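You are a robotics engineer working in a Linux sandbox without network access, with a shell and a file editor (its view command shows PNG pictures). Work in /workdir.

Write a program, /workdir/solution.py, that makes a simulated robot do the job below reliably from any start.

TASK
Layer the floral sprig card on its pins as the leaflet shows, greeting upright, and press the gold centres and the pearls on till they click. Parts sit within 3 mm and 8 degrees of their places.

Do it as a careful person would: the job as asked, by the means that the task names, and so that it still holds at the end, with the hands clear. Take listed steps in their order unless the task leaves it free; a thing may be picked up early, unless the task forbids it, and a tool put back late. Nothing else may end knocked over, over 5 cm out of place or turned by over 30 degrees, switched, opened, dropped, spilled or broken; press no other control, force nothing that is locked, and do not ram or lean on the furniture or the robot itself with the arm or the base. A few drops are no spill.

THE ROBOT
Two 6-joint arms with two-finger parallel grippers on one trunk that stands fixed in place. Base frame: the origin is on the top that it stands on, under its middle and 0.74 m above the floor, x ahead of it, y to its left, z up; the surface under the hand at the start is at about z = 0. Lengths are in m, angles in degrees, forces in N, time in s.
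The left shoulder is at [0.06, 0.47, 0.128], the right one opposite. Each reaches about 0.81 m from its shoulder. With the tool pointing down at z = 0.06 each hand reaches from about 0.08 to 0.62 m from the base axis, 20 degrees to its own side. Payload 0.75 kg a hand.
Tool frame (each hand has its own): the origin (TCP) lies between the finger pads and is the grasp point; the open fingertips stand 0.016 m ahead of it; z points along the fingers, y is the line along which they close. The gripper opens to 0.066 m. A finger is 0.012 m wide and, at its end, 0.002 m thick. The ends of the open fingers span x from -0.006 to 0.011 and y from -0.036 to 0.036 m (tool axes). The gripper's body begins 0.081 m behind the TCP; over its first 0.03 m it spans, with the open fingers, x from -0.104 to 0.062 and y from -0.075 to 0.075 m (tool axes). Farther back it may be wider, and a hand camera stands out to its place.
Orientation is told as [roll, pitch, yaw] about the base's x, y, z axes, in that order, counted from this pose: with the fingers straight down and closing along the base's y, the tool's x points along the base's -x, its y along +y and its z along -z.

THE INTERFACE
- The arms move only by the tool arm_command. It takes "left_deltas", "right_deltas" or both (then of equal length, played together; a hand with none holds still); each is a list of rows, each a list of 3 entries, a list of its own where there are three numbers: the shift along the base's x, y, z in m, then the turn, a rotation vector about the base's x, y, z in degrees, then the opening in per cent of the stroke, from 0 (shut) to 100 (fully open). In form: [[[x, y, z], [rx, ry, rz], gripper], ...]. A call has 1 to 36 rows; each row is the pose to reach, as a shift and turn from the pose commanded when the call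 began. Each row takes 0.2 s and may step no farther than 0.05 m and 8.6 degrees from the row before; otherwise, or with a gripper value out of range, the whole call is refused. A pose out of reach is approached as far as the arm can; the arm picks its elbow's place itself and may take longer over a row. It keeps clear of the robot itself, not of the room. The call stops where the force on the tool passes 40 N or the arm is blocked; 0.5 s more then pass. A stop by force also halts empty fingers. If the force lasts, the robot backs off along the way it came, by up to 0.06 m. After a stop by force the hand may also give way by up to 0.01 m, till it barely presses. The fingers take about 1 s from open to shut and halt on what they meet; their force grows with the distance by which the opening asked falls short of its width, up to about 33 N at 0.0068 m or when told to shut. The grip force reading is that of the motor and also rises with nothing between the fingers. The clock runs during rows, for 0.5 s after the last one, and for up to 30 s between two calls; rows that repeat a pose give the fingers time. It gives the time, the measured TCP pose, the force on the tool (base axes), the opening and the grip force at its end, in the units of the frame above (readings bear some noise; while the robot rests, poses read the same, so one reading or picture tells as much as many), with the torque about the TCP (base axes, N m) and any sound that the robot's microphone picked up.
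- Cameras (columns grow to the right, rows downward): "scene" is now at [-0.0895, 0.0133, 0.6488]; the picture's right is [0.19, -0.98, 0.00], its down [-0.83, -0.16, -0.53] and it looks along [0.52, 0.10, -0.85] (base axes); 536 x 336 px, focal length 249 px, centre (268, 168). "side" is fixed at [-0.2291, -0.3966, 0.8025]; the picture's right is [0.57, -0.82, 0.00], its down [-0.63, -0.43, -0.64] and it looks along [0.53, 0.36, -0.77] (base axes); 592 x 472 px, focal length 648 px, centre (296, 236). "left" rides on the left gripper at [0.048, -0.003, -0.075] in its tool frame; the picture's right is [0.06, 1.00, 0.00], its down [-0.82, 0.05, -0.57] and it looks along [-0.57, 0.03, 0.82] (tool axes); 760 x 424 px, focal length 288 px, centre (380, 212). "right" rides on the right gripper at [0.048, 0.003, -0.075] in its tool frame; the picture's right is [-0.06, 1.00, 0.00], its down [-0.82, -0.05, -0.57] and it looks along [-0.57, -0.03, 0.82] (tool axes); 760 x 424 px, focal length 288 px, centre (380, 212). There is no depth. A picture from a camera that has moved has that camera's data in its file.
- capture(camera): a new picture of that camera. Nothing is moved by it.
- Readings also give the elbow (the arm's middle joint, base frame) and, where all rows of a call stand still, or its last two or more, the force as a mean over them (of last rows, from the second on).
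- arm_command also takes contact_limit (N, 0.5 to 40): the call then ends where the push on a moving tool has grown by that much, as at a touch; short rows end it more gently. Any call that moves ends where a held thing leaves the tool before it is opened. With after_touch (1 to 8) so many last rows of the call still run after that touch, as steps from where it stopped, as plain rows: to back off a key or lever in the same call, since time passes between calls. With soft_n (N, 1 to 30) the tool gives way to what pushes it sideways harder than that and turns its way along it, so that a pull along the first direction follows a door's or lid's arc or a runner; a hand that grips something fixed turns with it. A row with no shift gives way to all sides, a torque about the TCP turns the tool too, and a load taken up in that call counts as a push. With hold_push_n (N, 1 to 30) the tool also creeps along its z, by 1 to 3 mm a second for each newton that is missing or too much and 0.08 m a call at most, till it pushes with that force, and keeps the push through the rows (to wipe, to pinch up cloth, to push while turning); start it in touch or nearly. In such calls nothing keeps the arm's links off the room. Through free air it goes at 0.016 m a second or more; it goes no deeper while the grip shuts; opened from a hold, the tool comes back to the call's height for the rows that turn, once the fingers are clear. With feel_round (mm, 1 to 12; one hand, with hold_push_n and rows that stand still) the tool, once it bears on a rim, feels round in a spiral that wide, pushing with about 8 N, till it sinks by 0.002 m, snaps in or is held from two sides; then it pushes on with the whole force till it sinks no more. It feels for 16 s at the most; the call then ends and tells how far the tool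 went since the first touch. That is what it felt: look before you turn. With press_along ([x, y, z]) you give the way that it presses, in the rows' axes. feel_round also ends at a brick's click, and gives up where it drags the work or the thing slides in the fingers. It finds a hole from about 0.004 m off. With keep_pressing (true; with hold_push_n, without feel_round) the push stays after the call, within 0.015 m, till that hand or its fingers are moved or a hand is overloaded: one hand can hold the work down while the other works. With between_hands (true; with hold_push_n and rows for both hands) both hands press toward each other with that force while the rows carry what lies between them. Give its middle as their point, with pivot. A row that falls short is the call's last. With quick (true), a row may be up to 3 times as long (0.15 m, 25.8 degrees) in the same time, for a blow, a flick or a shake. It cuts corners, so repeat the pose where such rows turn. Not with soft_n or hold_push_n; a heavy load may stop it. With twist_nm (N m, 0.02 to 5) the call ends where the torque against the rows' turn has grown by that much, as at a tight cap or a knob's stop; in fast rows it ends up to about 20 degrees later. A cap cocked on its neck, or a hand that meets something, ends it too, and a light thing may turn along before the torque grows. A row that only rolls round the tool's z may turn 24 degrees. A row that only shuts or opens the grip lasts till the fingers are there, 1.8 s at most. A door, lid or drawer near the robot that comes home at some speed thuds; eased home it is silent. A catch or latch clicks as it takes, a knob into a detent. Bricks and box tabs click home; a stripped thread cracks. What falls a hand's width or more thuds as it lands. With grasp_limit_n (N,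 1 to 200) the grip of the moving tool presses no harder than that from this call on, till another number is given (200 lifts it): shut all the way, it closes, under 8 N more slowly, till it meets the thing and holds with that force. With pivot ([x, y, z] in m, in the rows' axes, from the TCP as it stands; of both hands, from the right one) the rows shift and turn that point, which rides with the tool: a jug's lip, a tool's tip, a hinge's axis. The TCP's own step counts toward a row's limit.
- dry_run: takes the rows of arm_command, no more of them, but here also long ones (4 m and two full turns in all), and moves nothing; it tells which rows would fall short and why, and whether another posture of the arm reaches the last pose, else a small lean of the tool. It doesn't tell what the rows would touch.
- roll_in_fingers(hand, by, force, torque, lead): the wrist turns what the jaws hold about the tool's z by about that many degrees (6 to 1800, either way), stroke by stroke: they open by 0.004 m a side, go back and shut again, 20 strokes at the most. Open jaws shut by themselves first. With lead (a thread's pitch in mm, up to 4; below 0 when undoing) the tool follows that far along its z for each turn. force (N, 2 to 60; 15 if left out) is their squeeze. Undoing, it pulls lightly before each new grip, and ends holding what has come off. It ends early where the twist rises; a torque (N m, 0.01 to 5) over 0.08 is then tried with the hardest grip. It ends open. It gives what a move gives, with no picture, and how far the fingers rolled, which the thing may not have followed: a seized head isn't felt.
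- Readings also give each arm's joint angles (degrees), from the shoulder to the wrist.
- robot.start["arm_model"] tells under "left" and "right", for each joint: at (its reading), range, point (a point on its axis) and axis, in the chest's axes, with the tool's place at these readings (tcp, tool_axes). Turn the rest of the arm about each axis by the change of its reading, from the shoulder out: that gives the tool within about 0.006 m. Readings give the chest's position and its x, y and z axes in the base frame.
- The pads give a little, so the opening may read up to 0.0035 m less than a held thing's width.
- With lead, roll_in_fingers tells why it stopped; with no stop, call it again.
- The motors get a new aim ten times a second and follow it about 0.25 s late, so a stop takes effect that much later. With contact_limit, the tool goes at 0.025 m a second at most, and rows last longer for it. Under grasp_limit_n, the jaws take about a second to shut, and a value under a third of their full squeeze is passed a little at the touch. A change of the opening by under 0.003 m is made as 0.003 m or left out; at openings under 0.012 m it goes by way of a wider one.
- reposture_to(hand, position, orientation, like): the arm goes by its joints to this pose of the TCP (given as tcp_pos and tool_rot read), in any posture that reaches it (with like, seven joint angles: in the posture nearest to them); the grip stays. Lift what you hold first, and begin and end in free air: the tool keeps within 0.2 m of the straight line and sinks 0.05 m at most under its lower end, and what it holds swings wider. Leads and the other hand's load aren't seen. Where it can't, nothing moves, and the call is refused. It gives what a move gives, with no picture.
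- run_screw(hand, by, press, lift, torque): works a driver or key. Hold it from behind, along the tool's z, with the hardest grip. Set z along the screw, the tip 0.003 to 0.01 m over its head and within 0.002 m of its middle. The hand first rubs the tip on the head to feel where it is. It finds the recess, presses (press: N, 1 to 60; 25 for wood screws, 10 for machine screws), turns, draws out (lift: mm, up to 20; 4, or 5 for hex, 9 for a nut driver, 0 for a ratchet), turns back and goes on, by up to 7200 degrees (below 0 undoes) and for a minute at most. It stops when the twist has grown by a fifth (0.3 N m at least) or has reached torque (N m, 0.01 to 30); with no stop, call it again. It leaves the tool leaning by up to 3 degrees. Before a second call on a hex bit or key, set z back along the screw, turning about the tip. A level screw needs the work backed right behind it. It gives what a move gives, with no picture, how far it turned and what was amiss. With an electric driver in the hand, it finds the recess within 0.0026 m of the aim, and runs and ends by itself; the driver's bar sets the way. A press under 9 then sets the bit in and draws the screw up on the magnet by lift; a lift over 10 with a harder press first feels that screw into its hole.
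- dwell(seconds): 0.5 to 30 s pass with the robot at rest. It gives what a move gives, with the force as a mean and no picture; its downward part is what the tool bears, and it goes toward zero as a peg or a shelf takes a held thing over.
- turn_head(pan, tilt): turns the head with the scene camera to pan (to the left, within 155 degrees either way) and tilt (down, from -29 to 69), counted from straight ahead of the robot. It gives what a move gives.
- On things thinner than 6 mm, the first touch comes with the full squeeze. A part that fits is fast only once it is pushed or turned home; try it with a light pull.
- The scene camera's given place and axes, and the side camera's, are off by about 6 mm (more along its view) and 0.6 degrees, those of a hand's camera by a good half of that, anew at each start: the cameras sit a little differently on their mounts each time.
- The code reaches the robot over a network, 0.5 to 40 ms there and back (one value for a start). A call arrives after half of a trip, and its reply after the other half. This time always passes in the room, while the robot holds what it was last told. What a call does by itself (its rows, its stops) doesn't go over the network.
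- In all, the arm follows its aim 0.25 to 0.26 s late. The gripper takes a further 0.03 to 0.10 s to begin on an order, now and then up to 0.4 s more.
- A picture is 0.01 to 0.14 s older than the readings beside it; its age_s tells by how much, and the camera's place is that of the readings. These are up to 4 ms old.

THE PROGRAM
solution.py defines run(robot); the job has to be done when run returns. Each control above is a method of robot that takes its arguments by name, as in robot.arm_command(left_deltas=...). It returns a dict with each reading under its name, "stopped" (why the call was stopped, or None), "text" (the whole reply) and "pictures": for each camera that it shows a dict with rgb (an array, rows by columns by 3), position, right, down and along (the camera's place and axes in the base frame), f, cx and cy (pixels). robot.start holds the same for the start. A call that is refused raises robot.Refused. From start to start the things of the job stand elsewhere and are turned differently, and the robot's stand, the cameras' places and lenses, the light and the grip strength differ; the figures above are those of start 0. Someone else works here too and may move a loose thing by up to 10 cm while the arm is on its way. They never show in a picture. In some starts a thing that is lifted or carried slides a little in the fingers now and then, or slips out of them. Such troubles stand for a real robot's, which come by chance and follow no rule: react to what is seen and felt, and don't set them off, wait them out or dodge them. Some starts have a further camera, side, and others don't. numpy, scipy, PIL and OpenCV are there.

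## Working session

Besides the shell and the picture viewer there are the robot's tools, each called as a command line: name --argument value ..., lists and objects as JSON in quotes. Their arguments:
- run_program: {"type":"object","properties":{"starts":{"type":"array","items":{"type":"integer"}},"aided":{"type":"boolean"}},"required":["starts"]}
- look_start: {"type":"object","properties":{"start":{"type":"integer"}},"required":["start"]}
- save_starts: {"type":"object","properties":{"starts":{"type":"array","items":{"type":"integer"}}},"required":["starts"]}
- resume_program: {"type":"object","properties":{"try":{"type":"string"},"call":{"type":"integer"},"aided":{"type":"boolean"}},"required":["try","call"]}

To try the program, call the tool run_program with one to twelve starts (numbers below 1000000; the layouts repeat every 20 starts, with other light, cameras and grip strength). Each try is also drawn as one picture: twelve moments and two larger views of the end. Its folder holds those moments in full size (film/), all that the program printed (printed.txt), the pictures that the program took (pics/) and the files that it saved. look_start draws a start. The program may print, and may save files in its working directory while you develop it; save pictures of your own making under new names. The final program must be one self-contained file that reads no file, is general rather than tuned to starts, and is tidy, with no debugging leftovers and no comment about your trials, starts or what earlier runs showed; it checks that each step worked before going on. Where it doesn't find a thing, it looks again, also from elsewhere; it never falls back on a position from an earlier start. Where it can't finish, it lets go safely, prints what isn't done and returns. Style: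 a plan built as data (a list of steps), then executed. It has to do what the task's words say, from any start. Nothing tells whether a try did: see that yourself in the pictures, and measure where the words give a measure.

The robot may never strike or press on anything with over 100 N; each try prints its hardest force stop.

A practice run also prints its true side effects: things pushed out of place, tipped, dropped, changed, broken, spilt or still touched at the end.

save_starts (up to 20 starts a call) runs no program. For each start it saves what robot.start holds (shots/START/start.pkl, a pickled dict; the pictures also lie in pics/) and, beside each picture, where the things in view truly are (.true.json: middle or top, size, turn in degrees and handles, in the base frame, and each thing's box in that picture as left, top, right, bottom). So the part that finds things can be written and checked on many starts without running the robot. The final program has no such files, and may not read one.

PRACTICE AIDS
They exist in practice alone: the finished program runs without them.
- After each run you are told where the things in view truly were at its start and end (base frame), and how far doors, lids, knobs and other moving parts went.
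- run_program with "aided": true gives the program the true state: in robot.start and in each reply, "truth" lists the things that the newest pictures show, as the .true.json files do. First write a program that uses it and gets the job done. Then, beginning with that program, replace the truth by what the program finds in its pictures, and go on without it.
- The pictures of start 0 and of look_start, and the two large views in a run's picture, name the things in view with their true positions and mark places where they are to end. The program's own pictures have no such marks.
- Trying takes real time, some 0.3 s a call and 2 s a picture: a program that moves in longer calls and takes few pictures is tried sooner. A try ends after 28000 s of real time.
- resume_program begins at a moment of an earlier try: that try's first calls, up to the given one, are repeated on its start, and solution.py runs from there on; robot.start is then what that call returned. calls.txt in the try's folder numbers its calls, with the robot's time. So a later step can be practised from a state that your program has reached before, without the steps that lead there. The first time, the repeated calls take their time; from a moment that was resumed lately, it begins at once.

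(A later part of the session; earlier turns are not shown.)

```bash
cd /workdir; cat src/a_head.py src/b_shapes.py src/c_vision.py
```

```text
"""Layers the floral sprig card on its pins and presses the centres and pearls on.

Lengths are in mm and angles in radians. Poses are 4 x 4 matrices in the card's
frame: x to the card's right, y to its top, z up from the table. A hand's pose is
that of the point between its fingertips, with the tool's axes.
"""
from collections import defaultdict
from contextlib import suppress
from copy import copy
from dataclasses import dataclass, replace
from itertools import product

import cv2
import numpy as np
from scipy.spatial import cKDTree
from scipy.spatial.transform import Rotation

DEG = np.pi / 180


class Trouble(Exception):
    """A step did not work out."""


class Astray(Trouble):
    """The hands are not where they were thought to be."""


# ---------------------------------------------------------------- geometry

def pose(p=(0, 0, 0), rot=np.eye(3)):
    out = np.eye(4)
    out[:3, :3], out[:3, 3] = rot, p
    return out


def turn(x=0.0, y=0.0, z=0.0):
    return Rotation.from_rotvec([x, y, z]).as_matrix()


def inverse(t):
    return pose(-t[:3, :3].T @ t[:3, 3], t[:3, :3].T)


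def apply(t, points):
    return np.asarray(points, float) @ t[:3, :3].T + t[:3, 3]


def nudged(t, twist):
    """The pose shifted by twist[:3] and turned about its origin by twist[3:]."""
    return pose(t[:3, 3] + twist[:3], turn(*twist[3:]) @ t[:3, :3])


def difference(a, b):
    """The twist that takes pose b to pose a."""
    return np.r_[a[:3, 3] - b[:3, 3], Rotation.from_matrix(a[:3, :3] @ b[:3, :3].T).as_rotvec()]


def raised(t, height):
    return pose(t[:3, 3] + [0, 0, height], t[:3, :3])


def heading(t):
    return np.arctan2(t[1, 0] - t[0, 1], t[0, 0] + t[1, 1])


def tilt(t):
    return np.arccos(np.clip(t[2, 2], -1, 1))


def wrapped(angle, period=2 * np.pi):
    return (angle + period / 2) % period - period / 2


def unit(v):
    return v / (np.linalg.norm(v, axis=-1, keepdims=True) + 1e-12)


def ramp(x, start, end):
    return np.clip((x - start) / (end - start), 0, 1)


def spread(xy, z, lean, yaw):
    """Covariance of a pose from its standard deviations in mm and degrees."""
    return np.diag(np.square([xy, xy, z, lean * DEG, lean * DEG, yaw * DEG]))


def turned_doubt(doubt, rot):
    both = np.kron(np.eye(2), rot)
    return both @ doubt @ both.T


def circle(radius, angles):
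    return radius * np.c_[np.cos(angles), np.sin(angles)]


def at_height(points, z):
    return np.c_[points, np.broadcast_to(z, len(points))]


def along_edges(corners, spacing, closed=True):
    """Points along a polygon's edges, and the edges' directions there."""
    ends = np.roll(corners, -1, axis=0)
    points, ways = [], []
    for a, b in list(zip(corners, ends))[:None if closed else -1]:
        count = max(1, round(np.linalg.norm(b - a) / spacing))
        points.append(a + (np.arange(count)[:, None] + 0.5) / count * (b - a))
        ways.append(np.tile(unit(b - a), (count, 1)))
    return np.vstack(points), np.vstack(ways)


# ---------------------------------------------------------------- the kit's shapes

MAT_TOP = 9.0
CARD_TOP = 14.0
PANEL_TOP = 16.3
HOLE = 2.47     # radius
PINS = {'pink': (-43, 5, 35.5), 'orange': (2, 21, 35.5), 'yellow': (46, 8, 35.5),
        'left': (-41, -42, 27.5), 'right': (41, -42, 27.5)}


class Flat:
    """A cut-out, given by its upper rim (anticlockwise), the height of its edge, and its holes."""

    def __init__(self, rim, edge, symmetry, holes=((0, 0),), thickness=3.7, spacing=1.5, printed=0):
        self.printed = printed      # radius within which print hides its own colour
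        self.edge, self.period, self.top = edge, 2 * np.pi / symmetry, rim[:, 2].max()
        self.holes, self.thickness = at_height(np.reshape(holes, (-1, 2)), 0), thickness
        self.points, self.ways = along_edges(rim, spacing)
        self.bore = np.zeros((2, 0, 3))

    def gripped(self, axis, scale):
        """The shape squeezed along an axis, with its holes open to view."""
        shape, squeeze = copy(self), np.eye(3) + (scale - 1) * np.outer(axis, axis)
        shape.points, shape.ways = self.points @ squeeze, unit(self.ways @ squeeze)
        ring = at_height(circle(HOLE, -np.arange(24) * np.pi / 12), 0)
        shape.bore = np.array([(self.holes[:, None] + ring @ squeeze).reshape(-1, 3),
                               np.tile(unit(np.cross(ring, [0, 0, 1]) @ squeeze), (len(self.holes), 1))])
        return shape

    def span(self, middle, yaw):
        """The middle and the width of what the fingers close on, set about that middle with that yaw."""
        across = (self.points - middle) @ turn(z=yaw)
        low, high = np.percentile(across[abs(across[:, 0]) < 6.5, 1], (0, 100))
        return middle + turn(z=yaw)[:, 1] * (low + high) / 2, high - low

    def cover(self, eye):
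        facing = np.sum((eye - self.points) * np.cross(self.ways, [0, 0, 1]), axis=1) > 0
        return self.points - facing[:, None] * [0, 0, self.edge]

    def outline(self, eye):
        """Points of the outline as seen from the eye, and its direction there."""
        points, ways = self.bore
        slant = np.sum((eye - points) * np.cross(ways, [0, 0, 1]), axis=1) / eye[2]
        sight = self.thickness * np.linalg.norm((eye - points)[:, :2], axis=1) / eye[2]
        clear = 2 * HOLE * abs(slant) * self.thickness > sight ** 2
        points = points + (slant < 0)[:, None] * [0, 0, self.thickness]
        return np.vstack([self.cover(eye), points[clear]]), np.vstack([self.ways, ways[clear]])


class Round:
    """A convex turned body, given by (radius, height) pairs."""
    period, printed, holes = 0.1, 0, np.zeros((1, 3))

    def __init__(self, profile):
        angles = np.arange(48) * np.pi / 24
        self.points = np.vstack([at_height(circle(r, angles), z) for r, z in profile])
        self.top = self.points[:, 2].max()

    def gripped(self, axis, scale):
        return self

    def span(self, middle, yaw):
        return middle, 2 * self.points[:, 0].max()

    def cover(self, eye):
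        sight = unit(-eye)
        across = unit(np.cross(sight, [0.01, 1, 0]))
        rays = self.points - eye
        flat = rays @ np.c_[across, np.cross(across, sight)] / (rays @ sight)[:, None]
        return self.points[cv2.convexHull(np.float32(flat * 1e3), returnPoints=False)[:, 0]]

    def outline(self, eye):
        return along_edges(self.cover(eye), 0.8)


def rectangle(half_x, half_y, z, edge, spacing=3.5):
    corners = np.array([[-1, -1], [1, -1], [1, 1], [-1, 1]]) * [half_x, half_y]
    return Flat(at_height(corners, z), edge, 2, [p[:2] for p in PINS.values()], edge, spacing)


def stem_shape(half_width=2.68, ring=7.14):
    """The stem, about its middle hole."""
    spine = np.array([(-72.8, -23.9), (-59.8, -8), *(PINS[c][:2] for c in ('pink', 'orange', 'yellow')), (71.8, 15.8)])
    spine -= PINS['orange'][:2]
    rim = []
    for line in (spine, spine[::-1]):
        ways = np.unwrap(np.arctan2(*np.diff(line, axis=0).T[::-1]))
        for joint, before, after in zip(line[1:-1], ways, ways[1:]):
            if abs(joint[0]) < 50:
                neck = np.arcsin(half_width / ring)
                rim.append(joint + circle(ring, np.linspace(before - np.pi + neck, after - neck, 13)))
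            else:
                rim.append(joint + circle(half_width, [(before + after - np.pi) / 2]))
        rim.append(line[-1] + circle(half_width, ways[-1] + np.linspace(-np.pi / 2, np.pi / 2, 5)))
    return Flat(at_height(np.vstack(rim), 3.1), 3.0, 1, spine[2:5], 3.1)


def leaf_shape():
    quarter = np.array([(32.9, 0), (30.4, 2.95), (27.3, 5.53), (24.3, 7.45), (21.3, 8.84), (18.2, 9.55), (15.2, 9.45),
                        (12.1, 8.58), (9.1, 7.22), (7.1, 5.4), (4.96, 5), (3.5, 6.1), (1.8, 6.8), (0, 7.05)])
    half = np.vstack([quarter, quarter[-2:0:-1] * [-1, 1]])
    return Flat(at_height(np.vstack([half, -half]), 2.5), 2.5, 2, thickness=2.5)


def blossom_shape(radius, height, cup):
    angles = np.array([-33, -29, -24, -18, -12, -6, 0, 6, 12, 18, 24, 29, 33]) * DEG
    radii = radius * np.interp(abs(angles) / DEG, [0, 6, 12, 18, 24, 29, 33], [1, .985, .97, .923, .873, .795, .713])
    petal = at_height(circle(radii[:, None], angles), height - cup * (radius - radii * np.cos(angles)))
    return Flat(np.vstack([petal @ turn(z=k * 72 * DEG).T for k in range(5)]), 0, 5)


def banner_shape(length=55.85, width=9.03, notch=4.7):
    half = np.array([(length, -width), (length - notch, 0), (length, width)])
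    return Flat(at_height(np.vstack([half, -half]), 5.0), 5.0, 2, [(-41, 0), (41, 0)], 5.0, printed=29)


def cap_shape(radius, height, dome):
    arc = np.linspace(0, np.pi / 2, 8)
    return Round([(radius, 0), *np.c_[radius * np.cos(arc), height - dome * (1 - np.sin(arc))]])


class Ink:
    """The edges of a print, each with the ink on its left."""
    top = 0

    def __init__(self, points, ways):
        self.points, self.ways = points, ways

    def outline(self, eye):
        return self.points, self.ways

    def cover(self, eye):
        return self.points


class Fingers:
    """The edges of both fingers that the hand's own camera sees."""
    SIDE = np.array([(10.1, 15.9, -28), (4.85, 2.14, 0), (4.85, 0, 0), (-4.85, 0, 0), (-16.1, 3.2, -30)])
    top = 0

    def __init__(self, opening):
        self.sides = [(self.SIDE + [0, opening / 2, 0]) * [1, sign, 1] for sign in (1, -1)]

    def outline(self, eye):
        lines = [along_edges(side[k:k + 2][::sign], 1.0, closed=False)
                 for side, sign in zip(self.sides, (1, -1)) for k in (0, 2, 3)]
        return np.vstack([p[1:-1] for p, _ in lines]), np.vstack([w[1:-1] for _, w in lines])

    def cover(self, eye):
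        return self.sides[0]


@dataclass(eq=False)
class Thing:
    name: str
    colour: str
    shape: object
    rest: float                 # height of its underside where it is laid out
    pose: np.ndarray = None     # None while its place is unknown
    doubt: np.ndarray = None    # covariance of the pose
    last: tuple = (0, 135)      # where to begin to look for it
    slack: tuple = (0, 0)       # how far its height (mm) and its lean (degrees) may be off
    placed: bool = False
    fast: bool = False          # whether it has clicked home

    @property
    def summit(self):
        return self.pose[2, 3] + self.shape.top

    def footprint(self):
        """Points all over the area under it."""
        return apply(self.pose, np.vstack([self.shape.points[::3] * [share, share, 0] for share in (0.25, 0.5, 0.75, 1)]))


def kit():
    things = [
        Thing('card', 'pink', rectangle(85.35, 60.4, 0.3, 0), CARD_TOP),
        Thing('mat', 'grey', rectangle(339.4, 139.5, MAT_TOP, MAT_TOP, 6), 0),
        Thing('panel', 'white', rectangle(82.29, 57.26, 2, 2), 23),
        Thing('banner', 'navy', banner_shape(), 23),
        Thing('large pink', 'pink', blossom_shape(23.3, 9.8, 0.25), 21),
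        Thing('large orange', 'orange', blossom_shape(20.2, 9.8, 0.33), 21),
        Thing('large yellow', 'yellow', blossom_shape(17.74, 9.7, 0.40), 21),
        Thing('small pink', 'pink', blossom_shape(16.77, 8.9, 0.37), 21),
        Thing('small orange', 'orange', blossom_shape(14.55, 8.8, 0.54), 21),
        Thing('small yellow', 'yellow', blossom_shape(12.75, 8.8, 0.68), 21),
        *(Thing(f'leaves {k}', 'green', leaf_shape(), 21) for k in (1, 2, 3)),
        Thing('stem', 'green', stem_shape(), 21),
        *(Thing(f'centre {k}', 'gold', cap_shape(6.25, 14, 4.9), MAT_TOP) for k in (1, 2, 3)),
        *(Thing(f'pearl {k}', 'pearl', cap_shape(5.9, 11.7, 4.8), MAT_TOP) for k in (1, 2)),
    ]
    return {thing.name: thing for thing in things}


# ---------------------------------------------------------------- pictures

# Lowest and highest hue in degrees, and least and full strength, of the log colours.
HUES = {'pink': (-8, 40, 0.12, 0.7), 'orange': (-60, -35, 0.12, 0.95), 'yellow': (-95, -66, 0.12, 1.15),
        'gold': (-95, -52, 0.42, 1.15), 'green': (-155, -108, 0.12, 0.6)}


def log_colour(rgb):
    """Log red over green, log blue over green and log brightness."""
    logs = np.log(np.float32(rgb) + 6)
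    return np.stack([logs[..., 0] - logs[..., 1], logs[..., 2] - logs[..., 1], logs.mean(-1)], -1)


def grey_of(rgb):
    """The colour that the grey things have in this picture."""
    colours = log_colour(cv2.GaussianBlur(rgb, (0, 0), 1))[::2, ::2].reshape(-1, 3)
    colours = colours[colours[:, 2] > 4.4]
    grey = np.array([0, 0.06, 0])
    for radius in (0.15, 0.07, 0.04, 0.04):
        grey = np.median(colours[np.hypot(*(colours - grey).T[:2]) < radius], axis=0)
    return np.float32(grey)


def hue_match(colour, seen, slack=0):
    low, high = HUES[colour][:2]
    hue = np.arctan2(seen[..., 1], seen[..., 0]) / DEG
    return ramp(hue + slack, low - 5, low + 5) * ramp(hue - slack, high + 5, high - 5)


def rim_match(colour, inside, outside):
    """How much two colours look like the two sides of the rim of a thing of that colour (0 to 1)."""
    strength, lighter = np.hypot(inside[..., 0], inside[..., 1]), inside[..., 2] - outside[..., 2]
    beside = np.hypot(outside[..., 0], outside[..., 1])
    if colour == 'ink':
        return ramp((inside - outside) @ [1, -1, 0], 0.05, 0.12) * ramp(beside, 0.25, 0.15)
    if colour == 'dark':
        return ramp(lighter, -0.25, -0.55)
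    if colour == 'navy':
        return ramp(lighter, -0.12, -0.3) * ramp(inside[..., 1] - inside[..., 0], 0, 0.08)
    if colour == 'white':
        return ramp(strength, 0.28, 0.18) * np.maximum(ramp(lighter, 0.06, 0.18), ramp(beside, 0.1, 0.3))
    if colour == 'pearl':
        jump = np.hypot((inside - outside) @ [1, -1, 0] / 0.08, lighter / 0.4)
        return ramp(strength, 0.4, 0.28) * ramp(inside @ [1, -1, 0], -0.02, 0.04) * ramp(jump, 0.45, 1)
    if colour == 'grey':
        return ramp(strength, 0.2, 0.1) * ramp(outside[..., 0] - outside[..., 1], 0.12, 0.25)
    kept = np.sum(inside[..., :2] * outside[..., :2], axis=-1) / (strength ** 2 + 1e-6)
    ends = np.maximum(ramp(kept, 0.8, 0.55), 0.55 * ramp(np.linalg.norm(inside - outside, axis=-1), 0.05, 0.16))
    return hue_match(colour, inside, 8) * ramp(strength - HUES[colour][2], 0, 0.13) * ends


def sample(image, px):
    return cv2.remap(image, np.float32(px[..., 0]), np.float32(px[..., 1]), cv2.INTER_LINEAR)


def fill(mask, px, value=1):
    cv2.fillPoly(mask, [np.int32(np.clip(px, -3e4, 3e4) * 16)], value, shift=4)


class View:
    """One picture, with the pose of its camera as far as it is known."""

    def __init__(self, picture, grey, camera):
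        self.rgb = np.float32(picture['rgb'])
        self.colours = log_colour(cv2.GaussianBlur(self.rgb, (0, 0), 0.7)) - grey
        self.camera, self.matches = camera, defaultdict(Match)
        self.focal, self.centre = picture['f'], np.array([picture['cx'], picture['cy']]) - 0.5
        self.free = np.pad(np.ones(np.subtract(self.rgb.shape[:2], 2), np.float32), 1)

    def balance(self, points):
        """Makes the colour that most of these points have the grey one. Returns the change."""
        px = self.project(points)[None]
        seen = sample(self.colours, px)[sample(self.free, px) > 0.5]
        change = np.median(seen, axis=0) if len(seen) > 40 else np.zeros(3, np.float32)
        self.colours -= change
        return change

    def project(self, points):
        local = apply(inverse(self.camera), points)
        return self.centre + self.focal * local[:, :2] / np.maximum(local[:, 2:], 5)

    def plan(self, where, xs, ys):
        """The colours on a grid in the level plane of that pose, and where they are in plain view."""
        grid = np.stack(np.meshgrid(xs, ys), -1)
        px = self.project(apply(where, at_height(grid.reshape(-1, 2), 0))).reshape(grid.shape)
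        return sample(self.colours, px), sample(self.free, px)

    def on_level(self, px, z):
        """Where the rays through these pixels meet the height z."""
        rays = at_height((np.atleast_2d(px) - self.centre) / self.focal, 1) @ self.camera[:3, :3].T
        return self.camera[:3, 3] + rays * (z - self.camera[2, 3]) / np.minimum(rays[:, 2:], -0.02)

    def eye(self, where):
        return apply(inverse(where), self.camera[:3, 3])

    def cover(self, shape, where):
        return self.project(apply(where, shape.cover(self.eye(where))))

    def share(self, thing):
        """How much of the thing's outline is in plain view."""
        return sample(self.free, self.cover(thing.shape, thing.pose)[None]).mean()

    def without(self, things):
        """This view with the things blanked out."""
        view = copy(self)
        view.free = self.free.copy()
        for thing in things:
            fill(view.free, self.cover(thing.shape, thing.pose), 0)
        return view

    def distance(self, thing):
        return np.linalg.norm((thing.pose - self.camera)[:3, 3])

    def hide_fingers(self, hand, opening):
        rows, columns = self.free.shape
        for side in Fingers(max(opening - 0.6, 0)).sides:
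            knee, *tip, back = self.project(apply(hand, side))
            outward = np.sign(knee[0] - tip[0][0])
            knee = knee + 0.6 * (knee - tip[0])
            border = knee + [outward * columns, -40]
            far = back + 8 * (back - tip[-1])
            fill(self.free, np.array([border, knee, *tip, far, [border[0], 9 * rows]]), 0)

    def find_edges(self, px, normals, colour, reach, free):
        """For each pixel, how far along its normal the colour ends, and whether it does."""
        steps = np.arange(-reach - 3, reach + 4)
        lines = px[:, None] + steps[None, :, None] * normals[:, None]
        seen, clear = sample(self.colours, lines), sample(free, lines)

        def shifted(values, k):
            return values[:, 3 + k:len(steps) - 3 + k]

        score = np.minimum(np.minimum(shifted(clear, -3), shifted(clear, 3)), shifted(clear, 0))
        for k in (2, 3):
            score = np.minimum(score, rim_match(colour, shifted(seen, -k), shifted(seen, k)))
        slope = np.linalg.norm(shifted(seen, 1) - shifted(seen, -1), axis=-1)
        score = score * (0.3 + 0.7 * slope / (np.max(slope * (score > 0.3), axis=1, keepdims=True) + 1e-6))
        best = np.argmax(score * (1 - 0.5 * abs(steps[3:-3]) / (reach + 1)), axis=1)
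        found = score[np.arange(len(best)), best] > 0.25
        offsets = steps[3:-3][best].astype(float)
        for _ in range(2):
            profile = sample(self.rgb, px[:, None] + (offsets[:, None] + np.linspace(-3, 3, 13))[..., None] * normals[:, None])
            outside = profile[:, -2:].mean(1)
            jump = profile[:, :2].mean(1) - outside
            key = jump - 0.6 * jump.mean(1, keepdims=True) * (colour in (*HUES, 'ink', 'pearl'))
            share = np.einsum('nkc,nc->nk', profile - outside[:, None], key) / (np.sum(jump * key, 1)[:, None] + 1e-6)
            offsets += np.clip(0.5 * np.clip(share[:, 1:-1], -0.3, 1.3).sum(1) - 2.75, -1.5, 1.5)
        return offsets, found & (np.linalg.norm(jump, axis=1) > 15)

    def trace(self, thing, reach, free):
        """Points of the thing's outline that show, each with the pixel and normal of the edge found there."""
        points, ways = thing.shape.outline(self.eye(thing.pose))
        px = self.project(apply(thing.pose, points))
        depth = apply(inverse(self.camera) @ thing.pose, points)[:, 2]
        shown = (sample(free, px[None])[0] > 0.5) & (depth > 20)
        points, ways, px = points[shown], ways[shown], px[shown]
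        if not shown.any():
            return points, px, px, 0
        normals = unit(self.project(apply(thing.pose, points + 0.1 * ways)) - px) @ [[0, 1], [-1, 0]]
        offsets, found = self.find_edges(px, normals, thing.colour, reach, free)
        return points[found], (px + offsets[:, None] * normals)[found], normals[found], shown.sum()

    def misfit(self, where, points, px, normals):
        """Pixels from the outline to its edges, and their change with a shift of each point."""
        world = apply(where, points)
        local = apply(inverse(self.camera), world)
        slopes = np.c_[normals, -np.sum(normals * local[:, :2], 1) / local[:, 2]] * self.focal / local[:, 2:]
        return np.sum((px - self.project(world)) * normals, 1), slopes @ self.camera[:3, :3].T, world


@dataclass
class Match:
    """How well a thing's outline lies on the edges of a picture."""
    shown: int = 0
    hits: int = 0

    def good(self, share=0.5, least=12):
        return self.hits >= max(least, share * self.shown)


def reaches_for(pixels):
    """How far to look for edges in each round of a fit."""
    return [reach for reach in (40, 28, 20, 14, 10, 7, 5, 3, 3) if reach <= max(pixels, 5)]


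def align(view, things, camera_doubt, pivot, reaches):
    """Fits the camera and the things to the picture, each as far as its doubt allows.

    The camera's doubt is that of a twist about the pivot. Returns the twist
    that was made, the doubt that is left of it, and each thing's match.
    """
    mount = inverse(pose(pivot)) @ view.camera
    priors = [pose(pivot)] + [thing.pose for thing in things]
    weights = [np.linalg.inv(d + 1e-12 * np.eye(6)) for d in [camera_doubt] + [thing.doubt for thing in things]]
    twists = np.zeros((len(priors), 6))
    matches = {thing: Match() for thing in things}
    for reach in reaches:
        free, traces = view.free.copy(), {}
        for thing in sorted(things, key=lambda t: -t.summit):
            traces[thing] = view.trace(thing, reach, free)
            fill(free, view.cover(thing.shape, thing.pose), 0)
        scale = max(0.45, (reach - 1.5) / 3.5)
        for _ in range(3):
            normal, pull = np.zeros((twists.size, twists.size)), np.zeros(twists.size)
            for k, weight in enumerate(weights):
                normal[6 * k:6 * k + 6, 6 * k:6 * k + 6] = weight
                pull[6 * k:6 * k + 6] = -weight @ twists[k]
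            for k, thing in enumerate(things, 1):
                errors, slopes, world = view.misfit(thing.pose, *traces[thing][:3])
                matches[thing] = Match(traces[thing][3], int(np.sum(abs(errors) < 1.0)))
                rows = np.c_[-slopes, -np.cross(world - pivot - twists[0, :3], slopes),
                             slopes, np.cross(world - thing.pose[:3, 3], slopes)]
                trust = 0.4 / (scale ** 2 + errors ** 2)
                index = np.r_[:6, 6 * k:6 * k + 6]
                normal[np.ix_(index, index)] += rows.T @ (rows * trust[:, None])
                pull[index] += rows.T @ (trust * errors)
            doubts = np.linalg.inv(normal)
            twists += (doubts @ pull).reshape(-1, 6)
            view.camera = nudged(priors[0], twists[0]) @ mount
            for k, thing in enumerate(things, 1):
                thing.pose = nudged(priors[k], twists[k])
    for k, thing in enumerate(things, 1):
        thing.doubt = doubts[6 * k:6 * k + 6, 6 * k:6 * k + 6]
    return twists[0], doubts[:6, :6], matches


def fit(view, thing, pixels):
    """Fits one thing to a picture whose camera is known, from so many pixels away. Returns its match."""
    return align(view, [thing], spread(0, 0, 0, 0), np.zeros(3), reaches_for(pixels))[2][thing]


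def evidence(colour, seen, free):
    """How much each point of a top view has that colour."""
    strength = np.hypot(seen[..., 0], seen[..., 1])
    if colour in HUES:
        return hue_match(colour, seen) * ramp(strength + 0.08, *HUES[colour][2:])
    plain = (strength < 0.08) & (free > 0)
    level = np.median(seen[plain, 2]) if plain.any() else 0
    plain = np.float32(plain & (abs(seen[..., 2] - level) < 0.2))
    level += cv2.GaussianBlur(plain * (seen[..., 2] - level), (0, 0), 15) / (cv2.GaussianBlur(plain, (0, 0), 15) + 0.01)
    if colour == 'pearl':
        return ramp(seen @ [1, -1, 0], 0.03, 0.1) * ramp(strength, 0.3, 0.2) * ramp(seen[..., 2] - level, -0.5, -0.2)
    if colour == 'white':
        return ramp(seen[..., 2] - level, 0.02, 0.25) * ramp(strength, 0.28, 0.15)
    return ramp(seen[..., 2] - level, -0.15, -0.5) * ramp(seen[..., 1] - seen[..., 0], -0.05, 0.08)


def spot(view, thing, middle, radius, height, others=(), yaw=0, play=np.pi):
    """Seeks the thing lying level within the radius of that middle. Returns a score (0 to 1) and its pose."""
    size = np.linalg.norm(thing.shape.points[:, :2], axis=1).max()
    cell = max(0.5, size / 40, np.max(radius) / 220)
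    level, pad = height + 0.7 * thing.shape.top, int((size + 12) / cell)
    half = np.int32(np.broadcast_to(radius, 2) / cell)
    grid = np.stack(np.meshgrid(*(np.arange(-h - pad, h + pad + 1) for h in half)), -1) * cell + middle[:2]
    px = view.project(at_height(grid.reshape(-1, 2), level)).reshape(grid.shape)
    taken = np.zeros_like(view.free)
    for other in others:
        fill(taken, view.cover(other.shape, other.pose))
    free, vacant = sample(view.free, px), 1 - sample(cv2.dilate(taken, np.ones((3, 3))), px)
    shows = np.float32(evidence(thing.colour, sample(view.colours, px), free * vacant) * free * vacant)
    unprinted = np.hypot(*np.mgrid[-pad:pad + 1, -pad:pad + 1]) * cell >= thing.shape.printed
    band = cv2.getStructuringElement(cv2.MORPH_ELLIPSE, (2 * int(max(4 / cell, 2)) + 1,) * 2)
    play, best = min(play, thing.shape.period / 2), (0, None)
    for turned in np.arange(-play, play, min(3 / size, 0.12)):
        where = pose([*middle[:2], height], turn(z=yaw + turned))
        inside = np.zeros((2 * pad + 1,) * 2, np.float32)
        fill(inside, (view.on_level(view.cover(thing.shape, where), level) - where[:3, 3])[:, :2] / cell + pad)
        own, around = inside * unprinted, cv2.dilate(inside, band) - inside
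        scores = cv2.matchTemplate(shows, own / own.sum() - 0.8 * around / around.sum(), cv2.TM_CCORR)
        _, score, _, place = cv2.minMaxLoc(scores)
        if score > best[0]:
            best = (score, nudged(where, np.r_[(place - half) * cell, 0, 0, 0, 0]))
    return best



def ink_skew(view, thing):
    """Above 0 where the print's tall letters point to the thing's top, below 0 where it is upside down."""
    heights = np.arange(-7, 7.1, 0.25)
    seen, free = view.plan(raised(thing.pose, thing.shape.top), np.arange(-28, 28, 0.4), heights)
    light = seen[:, free.min(axis=0) > 0.5, 2]
    if light.shape[1] < 20:
        return 0
    dark, bright = np.percentile(light, (25, 95))
    ink = ramp(light, (dark + bright) / 2, bright).sum(axis=1) + 1e-6
    heights -= np.average(heights, weights=ink)
    return np.average(heights ** 3, weights=ink) / np.average(heights ** 2, weights=ink) ** 1.5


def printed_ring(view):
    """The ring that is printed on the laid panel, as a thing to take bearings from."""
    view = view.without(Thing('pin', 'gold', cap_shape(3.5, top, 1), 0, pose((x, y, 1))) for x, y, top in PINS.values())
    level, corner = pose((0, 0, PANEL_TOP)), np.array([-70, -52])
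    warmth = cv2.GaussianBlur(view.plan(level, *(np.arange(c, -c, 0.5) for c in corner))[0] @ [1, -1, 0], (0, 0), 1.2)
    rims = cv2.findContours(np.uint8(warmth > np.percentile(warmth, 35) + 0.11), cv2.RETR_LIST, cv2.CHAIN_APPROX_NONE)[0]
    edges = [along_edges(at_height(corner + rim[::-4, 0] / 2, 0), 2.2) for rim in rims if len(rim) > 100]
    if not edges:
        return None
    ring = Thing('ring', 'ink', Ink(*map(np.vstack, zip(*edges))), PANEL_TOP, level, spread(0.15, 0.1, 0.1, 0.15), placed=True)
    _, px, normals, _ = view.trace(ring, 3, view.free)
    points, onward = (view.on_level(p, PANEL_TOP) - level[:3, 3] for p in (px, px + normals @ [[0, -1], [1, 0]]))
    return replace(ring, shape=Ink(points, unit(onward - points))) if len(points) > 40 else None
```

```bash
cd /workdir; cat src/d_arm.py
```

```text
# ---------------------------------------------------------------- the arms

STROKE = 66.1
CRUISE = 62                     # the height at which the fingertips clear everything
JOINTS = [0, 1, 3, 4, 5, 6]
TIP = pose((3.3, 0, 16))        # the fingertips in the tool's frame
UPRIGHT = np.diag([-1, 1, -1])  # the tool's axes when its angles read zero


def down(p, yaw):
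    """The hand pointing down at p, with its camera toward yaw."""
    return pose(p, turn(z=yaw) @ np.diag([1, -1, -1]))


def camera_pose(picture):
    axes = np.transpose([picture['right'], picture['down'], picture['along']])
    return pose(1e3 * np.array(picture['position']), Rotation.from_matrix(axes).as_matrix())


class Chain:
    """An arm's kinematics, as its motors read them."""

    def __init__(self, start, side, from_base):
        model = start['arm_model'][side]
        chest = from_base @ pose(1e3 * np.array(start['chest position']), np.transpose(start['chest axes']))
        self.zero, self.range = (np.array(model[key])[JOINTS] * DEG for key in ('at', 'range'))
        self.points = apply(chest, 1e3 * np.array(model['point'])[JOINTS])
        self.axes = unit(np.array(model['axis'])[JOINTS]) @ chest[:3, :3].T
        self.sense = np.sign(self.axes[0, 2])       # the arms are mirror images
        tool = Rotation.from_matrix(np.transpose(model['tool_axes'])).as_matrix()
        self.tip = chest @ pose(1e3 * np.array(model['tcp']), tool) @ TIP

    def at(self, q):
        """The hand's pose and its Jacobian."""
        moved, points, axes = np.eye(4), [], []
        for point, axis, rot in zip(self.points, self.axes, Rotation.from_rotvec(self.axes * (q - self.zero)[:, None]).as_matrix()):
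            points.append(apply(moved, point))
            axes.append(moved[:3, :3] @ axis)
            moved = moved @ pose(point - rot @ point, rot)
        hand = moved @ self.tip
        return hand, np.c_[np.cross(axes, hand[:3, 3] - points), axes].T


def solve(kinematics, goal, q):
    """Joint angles near q that give the goal, or None."""
    scale = np.array([1, 1, 1, 200, 200, 200])
    for _ in range(40):
        hand, jacobian = kinematics(q)
        error, jacobian = difference(goal, hand) * scale, jacobian * scale[:, None]
        if abs(error).max() < 0.005:
            return q
        step = np.linalg.solve(jacobian.T @ jacobian + 0.1 * np.eye(6), jacobian.T @ error)
        q = q + step / max(1, abs(step).max() / 0.3)
    return None


class Errors:
    """How far the hand truly lies from its reading: a Gaussian process over the joint angles."""
    FIXED = np.square(np.r_[[2 * DEG] * 6, [2 * DEG] * 6, [1.5] * 3, [0.5 * DEG] * 3, 10, 10, 2, 0.2 * DEG, 0.2 * DEG, DEG])

    def __init__(self):
        self.angles, self.rows, self.values = np.zeros((0, 6)), np.zeros((0, 6, 24)), np.zeros(0)
        self.gram, self.inverse, self.weights = np.zeros((0, 0)), np.zeros((0, 0)), np.zeros((0, 24))

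    @staticmethod
    def basis(hand, jacobian):
        """The effect of joint offsets, of sag, and of offsets of the tool and of the card."""
        weight_arm = jacobian[2] - np.cross(jacobian[3:].T, 120 * hand[:3, 2])[:, 2]
        card = np.eye(6)
        card[:3, 3:] = np.cross(np.eye(3), hand[:3, 3]).T
        return np.c_[jacobian, jacobian * weight_arm / [400, 400, 300, 80, 80, 80], np.kron(np.eye(2), hand[:3, :3]), card]

    def kernel(self, q, angles, ages):
        apart = np.linalg.norm((angles - q) * [1, 1, 1, 1, 1, 0.5], axis=1)
        local = (0.5 * DEG) ** 2 * np.exp(-0.5 * (apart / 0.7) ** 2) + (0.08 * DEG) ** 2 * np.exp(-apart / 0.4)
        local += (0.03 * DEG) ** 2 * np.exp(-ages / 2)
        return self.FIXED + local[:, None] * (np.arange(24) < 6)

    def links(self, q, age):
        return self.kernel(q, self.angles, np.arange(len(self.angles))[::-1] + age)

    def mean(self, q, basis):
        return basis @ np.sum(self.links(q, 0) * self.weights, axis=0)

    def doubt(self, q, basis):
        shared = (self.rows * self.links(q, 1)[:, None]).reshape(-1, 24) @ basis.T
        return basis * self.kernel(q, q[None], np.zeros(1)) @ basis.T - shared.T @ self.inverse @ shared

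    def learn(self, q, basis, error, twist, before, after):
        """Takes in a fit that moved the estimate by twist, to error, and narrowed its doubt from before to after."""
        gains, axes = np.linalg.eigh(np.linalg.inv(after) - np.linalg.inv(before))
        roots = np.sqrt(np.maximum(gains, 1e-4))
        rows = roots[:, None] * axes.T @ basis
        value = roots * (axes.T @ error) + axes.T @ np.linalg.solve(before, twist) / roots
        shared = (self.rows * self.links(q, 1)[:, None]).reshape(-1, 24) @ rows.T
        own = rows * self.kernel(q, q[None], np.zeros(1)) @ rows.T + np.eye(6)
        self.gram = np.block([[self.gram, shared], [shared.T, own]])
        self.angles, self.values = np.vstack([self.angles, q]), np.r_[self.values, value]
        self.rows = np.concatenate([self.rows, rows[None]])
        self.inverse = np.linalg.inv(self.gram)
        self.weights = np.einsum('nij,ni->nj', self.rows, np.linalg.solve(self.gram, self.values).reshape(-1, 6))


class Arm:
    """Moves a hand to true poses, through the friction in its joints."""
    # How far the command leads a joint that turns backward, and one that turns forward, at 500 mm of reach.
    LEADS = np.array([[-0.14, -1.9, -0.8, -0.2, -0.2, -0.15], [0.18, -0.35, -0.1, 0.35, 0.4, 0.2]]) * DEG
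    LEAD_RANGE = np.array([0.25, 0.7, 0.5, 0.6, 0.6, 0.3]) * DEG
    SHAKE = np.array([0.8, -0.8, 0.5, -0.4, 0]) * DEG       # leaves a wrist joint in the middle of its play
    STIFFNESS = np.array([43, 265, 227, 10, 37, 10])        # N m for each radian
    WRIST = np.isin(np.arange(6), (3, 4))
    FINE = ([3, 4, 5], [1, 3, 4, 5], [1, 2, 3, 4, 5], [0, 1, 2, 3, 4, 5])

    def __init__(self, robot, side, from_base):
        self.robot, self.side, self.from_base = robot, side, from_base
        self.chain, self.errors = Chain(robot.start, side, from_base), Errors()
        self.leads = self.LEADS.copy()
        self.read(robot.start)
        self.order, self.asked = self.q, STROKE         # commanded angles and opening
        self.adrift = True                              # whether the commanded pose is known only roughly
        self.mount = self.grey = None                   # the camera in the hand's frame; its colour cast
        self.held = self.grip = self.grip_doubt = None  # the thing in the fingers; its pose in the hand's frame
        self.squash = 1.0                               # the share of its width that the fingers leave it
        self.origin = self.first_grip = None            # the hand's pose and the grip when it took the thing
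        self.clicked = False                            # whether a click was heard in one of its moves

    def read(self, reply):
        rot = Rotation.from_euler('xyz', reply[f'{self.side}_tool_rot'], degrees=True).as_matrix() @ UPRIGHT
        tip = self.from_base @ pose(1e3 * np.array(reply[f'{self.side}_tcp_pos']), rot) @ TIP
        angles = np.array(reply[f'{self.side}_joint angles'])[JOINTS] * DEG
        solved = solve(self.chain.at, tip, angles)
        self.q = angles if solved is None else solved
        self.opening = 1e3 * reply[f'{self.side}_width']

    def truly(self, q):
        """The hand's true pose at these readings, and its Jacobian."""
        hand, jacobian = self.chain.at(q)
        return nudged(hand, self.errors.mean(q, Errors.basis(hand, jacobian))), jacobian

    @property
    def hand(self):
        return self.truly(self.q)[0]

    def carried(self):
        """The held thing as it now is in the fingers."""
        hand = self.hand
        shape = self.held.shape.gripped(unit(self.grip[1, :3] * [1, 1, 0]), self.squash)
        return replace(self.held, shape=shape, pose=hand @ self.grip, doubt=turned_doubt(self.grip_doubt, hand[:3, :3]))

    def note_grip(self, thing):
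        """Takes the held thing to be where this copy of it is."""
        hand = self.hand
        self.grip, self.grip_doubt = inverse(hand) @ thing.pose, turned_doubt(thing.doubt, hand[:3, :3].T)

    def doubt(self):
        return self.errors.doubt(self.q, Errors.basis(*self.chain.at(self.q)))

    def learn(self, hand, twist, before, after):
        read, jacobian = self.chain.at(self.q)
        self.errors.learn(self.q, Errors.basis(read, jacobian), difference(hand, read), twist, before, after)

    def posture(self, goal):
        """Joint angles for the goal that keep well within the arm's range, or None."""
        out = (goal[:3, 3] - 216 * goal[:3, 2] - self.chain.points[0])[:2]
        waist = np.arctan2(-out[0], out[1])
        roll = wrapped(waist - np.arctan2(goal[0, 0], -goal[1, 0]))
        q = solve(self.truly, goal, np.array([self.chain.sense * waist, 20 * DEG, 80 * DEG, 0, 80 * DEG, self.chain.sense * roll]))
        if q is None:
            return None
        q[5] = wrapped(q[5])
        low, high = self.chain.range.T + np.array([[8, 8, 22, 8, 8, 12], [-8, -6, -15, -8, -6, -12]]) * DEG
        return q if np.all((low < q) & (q < high)) else None

    def tool(self, q):
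        """The TCP's pose in the base frame, as it is read at these angles."""
        return inverse(self.from_base) @ self.chain.at(q)[0] @ inverse(TIP)

    def load(self, q):
        """By how much the arm's weight scales the leads."""
        reach = np.linalg.norm((apply(self.chain.at(q)[0], (0, 0, -150)) - self.chain.points[0])[:2]) / 500
        return np.array([[1, reach, (1 + reach) / 2, 1, 1, 1], np.ones(6)])

    def eased(self):
        """Commanded angles at which friction surely holds each joint where it is."""
        low, high = self.leads * self.load(self.q)
        return self.q + np.clip(self.order - self.q, 0.7 * low + 0.3 * high, 0.3 * low + 0.7 * high)

    def note_leads(self, ways, shaken=False):
        """Learns from the lead that is left after each joint was sent the given way or was shaken."""
        misses = (self.order - self.q) / self.load(self.q) - self.leads
        self.leads += 0.4 * np.clip(misses, -0.5 * DEG, 0.5 * DEG) * np.array([ways < 0, ways > 0]) * ~self.WRIST
        self.leads += 0.4 * np.clip(misses.mean(axis=0), -DEG, DEG) * shaken
        self.leads = self.LEADS + np.clip(self.leads - self.LEADS, -self.LEAD_RANGE, self.LEAD_RANGE)
        self.leads[0] = np.minimum(self.leads[0], self.leads[1] - 0.15 * DEG)

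    def anchor(self):
        """Sets the commanded pose outright, as rows only shift it. The hand must be in free air."""
        if not self.adrift:
            return
        order = self.eased()
        tool = self.tool(order)
        with suppress(self.robot.Refused):
            self.read(self.robot.reposture_to(
                hand=self.side, position=(tool[:3, 3] / 1e3).tolist(), like=np.insert(order / DEG, 2, 0).tolist(),
                orientation=Rotation.from_matrix(tool[:3, :3] @ UPRIGHT).as_euler('xyz', degrees=True).tolist()))
            self.order, self.adrift = order, False

    def send(self, orders, openings=None, **options):
        """Plays rows of commanded joint angles, with one opening or with one for each row."""
        openings = np.broadcast_to(self.asked if openings is None else np.clip(openings, 0, STROKE), len(orders))
        start = self.tool(self.order)
        deltas = [difference(self.tool(q), start) for q in orders]
        rows = [[(d[:3] / 1e3).tolist(), (d[3:] / DEG).tolist(), 100 * float(w) / STROKE] for d, w in zip(deltas, openings)]
        try:
            reply = self.robot.arm_command(**{f'{self.side}_deltas': rows}, **options)
        except self.robot.Refused as refusal:
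            raise Trouble(f'the {self.side} arm refused a move: {refusal}') from None
        before = self.q
        self.read(reply)
        self.clicked |= any(sound in str(reply.get('heard')) for sound in ('click', 'snap'))
        self.order, self.asked = orders[-1], openings[-1]
        if reply['stopped']:        # the command is now the pose at the stop, from which the arm has since sagged
            self.order, self.adrift = before if abs(self.q - before).max() < 1.5 * DEG else self.q, True
            raise Trouble(f"the {self.side} arm was stopped: {reply['stopped']}")

    def follow(self, poses, openings=None):
        """Goes through poses that lie close together, one in each row."""
        q, lead, orders = self.q, self.order - self.q, []
        for goal in poses:
            before, q = q, solve(self.truly, goal, q)
            if q is None or np.any((q < self.chain.range[:, 0]) | (q > self.chain.range[:, 1])):
                raise Trouble(f'the {self.side} arm cannot reach {goal[:3, 3].round()}')
            low, high = self.leads * self.load(q)
            lead = np.clip(lead + 10 * (q - before), low, high)
            orders.append(q + lead)
        openings = np.broadcast_to(self.asked if openings is None else openings, len(orders))
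        orders, openings = orders + orders[-1:], np.r_[openings, openings[-1]]
        for k in range(0, len(orders), 36):
            self.send(orders[k:k + 36], openings[k:k + 36])
        self.note_leads(1.0 * (lead >= high) - (lead <= low))

    def travel(self, *goals, opening=None, speed=36):
        """Goes through the goals along straight lines, to within a few millimetres."""
        poses = [self.hand]
        for goal in goals:
            start = poses[-1]
            first, last = self.posture(start), self.posture(goal)
            yaw = wrapped(np.arctan2(goal[1, 0], goal[0, 0]) - np.arctan2(start[1, 0], start[0, 0]))
            swing = 0
            if first is not None and last is not None and max(abs(first[3]), abs(last[3])) < 1:
                by_joints = self.chain.sense * (last - first) @ [1, 0, 0, 0, 0, -1]
                yaw, swing = by_joints + wrapped(yaw - by_joints), abs(last - first).max()
            way = difference(goal, pose(start[:3, 3], turn(z=yaw) @ start[:3, :3]))
            turning = max(abs(yaw) + np.linalg.norm(way[3:]), swing)
            count = int(1.25 * max(np.linalg.norm(way[:3]) / speed, turning / (6.5 * DEG))) + 2
            pace = np.minimum(np.minimum(np.arange(count) + 1.5, np.arange(count)[::-1] + 0.5), max(1, count / 6))
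            for share in np.cumsum(pace) / pace.sum():
                rot = turn(z=(share - 1) * yaw) @ turn(*share * way[3:]) @ turn(z=yaw) @ start[:3, :3]
                poses.append(pose(start[:3, 3] + share * way[:3], rot))
        self.follow(poses[1:], opening)

    def carry(self, goal, opening=None):
        """Goes to the goal over the top of everything."""
        if self.hand[2, 3] > 44:
            self.anchor()
        ways = [raised(end, CRUISE - end[2, 3]) for end in (self.hand, goal) if end[2, 3] < CRUISE - 8]
        self.travel(*ways, goal, opening=opening)

    def settle(self, goal, tolerance, point=(0, 0, 0), tries=8, stride=np.inf, shake=True):
        """Brings a point of the hand to where the goal puts it, moving as few joints as will do.

        The tolerance holds for the place across and in height (mm), and for lean and yaw (degrees).
        No step changes the height by more than the stride. Returns whether the tolerance was met.
        """
        scale = np.repeat(tolerance, [2, 1, 2, 1]) * [1, 1, 1, DEG, DEG, DEG]
        for attempt in range(tries + 1):
            hand, jacobian = self.truly(self.q)
            jacobian[:3] += np.cross(jacobian[3:].T, hand[:3, :3] @ point).T
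            error, jacobian = difference(goal @ pose(point), hand @ pose(point)) / scale, jacobian / scale[:, None]
            met = max(np.hypot(*error[:2]), np.hypot(*error[3:5]), abs(error[2]), abs(error[5])) < 1
            if met or attempt == tries:
                return met
            error[2] = np.clip(error[2], -stride / scale[2], stride / scale[2])
            for joints in self.FINE:
                step, firm = np.zeros(6), np.array([3, 3, 1, 1, 1, 1])
                step[joints] = np.linalg.lstsq(jacobian[:, joints] * firm[:, None], error * firm, rcond=None)[0]
                left = error - jacobian @ step
                if max(np.hypot(*left[3:5]), abs(left).max()) < 0.85:
                    break
            step *= np.linalg.norm(jacobian * step, axis=0) > 0.4
            self.shift(step / max(1, abs(step).max() / (3 * DEG)), shake)

    def shift(self, step, shake=False):
        """Turns joints by small angles; those with none are eased so that friction holds them."""
        low, high = self.leads * self.load(self.q)
        shaken = self.WRIST & (step != 0) & shake
        lead = np.where(shaken, (low + high) / 2, np.where(step > 0, high, low))
        first, last = (np.where(step != 0, self.q + lead + share * step, self.eased()) for share in (0.5, 1))
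        orders = np.array([first] + [last] * (4 if shaken.any() else 1))
        self.send(orders + np.outer(self.SHAKE[:len(orders)], shaken))
        self.note_leads(np.sign(step), shaken)

    def lift(self, height):
        """Rises straight up in small steps, as is needed to come off a pin. Returns whether the hand followed."""
        goal = raised(self.hand, height)
        self.settle(goal, (2, 2.5, 3, 3), stride=3.5, tries=3 + int(height / 3), shake=False)
        return goal[2, 3] - self.hand[2, 3] < max(2.5, height / 2)

    def rise(self, point):
        """The hand's twist that comes of raising a point of it by 1 mm with the shoulder alone."""
        hand, jacobian = self.truly(self.q)
        gain = (jacobian[:3, 1] + np.cross(jacobian[3:, 1], hand[:3, :3] @ point))[2]
        return jacobian[:, 1] / gain, 1 / gain

    def swung(self, goal, height, point):
        """The pose at that height above the goal from which the shoulder alone brings the hand to it."""
        return nudged(goal, self.rise(point)[0] * height)

    def swing(self, height, point):
        """Changes the height by the shoulder alone, which keeps the hand on a sure arc."""
        self.shift(np.eye(6)[1] * height * self.rise(point)[1])

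    def push(self, start, force):
        """Presses straight down with about that force from the angles at the start."""
        torque = -force * self.truly(start)[1][2] / 1e3
        low, high = self.leads * self.load(start)
        order = start + np.interp(torque, (-1, 1), (0, 1)) * (high - low) + low + torque / self.STIFFNESS
        self.send(np.linspace(self.order, order, 5)[[1, 2, 3, 4, 4]])

    def fingers(self, opening):
        self.send([self.eased()] * 3, opening)

    def squeeze(self, force, opening=0):
        """Shuts the fingers to that opening, but with no more than that force."""
        for _ in range(5):
            before = self.opening
            with suppress(Trouble):     # a part that gives way is reported as having left the fingers
                self.send([self.eased()] * 4, opening, grasp_limit_n=force)
                if before - self.opening < 0.3:
                    break
```

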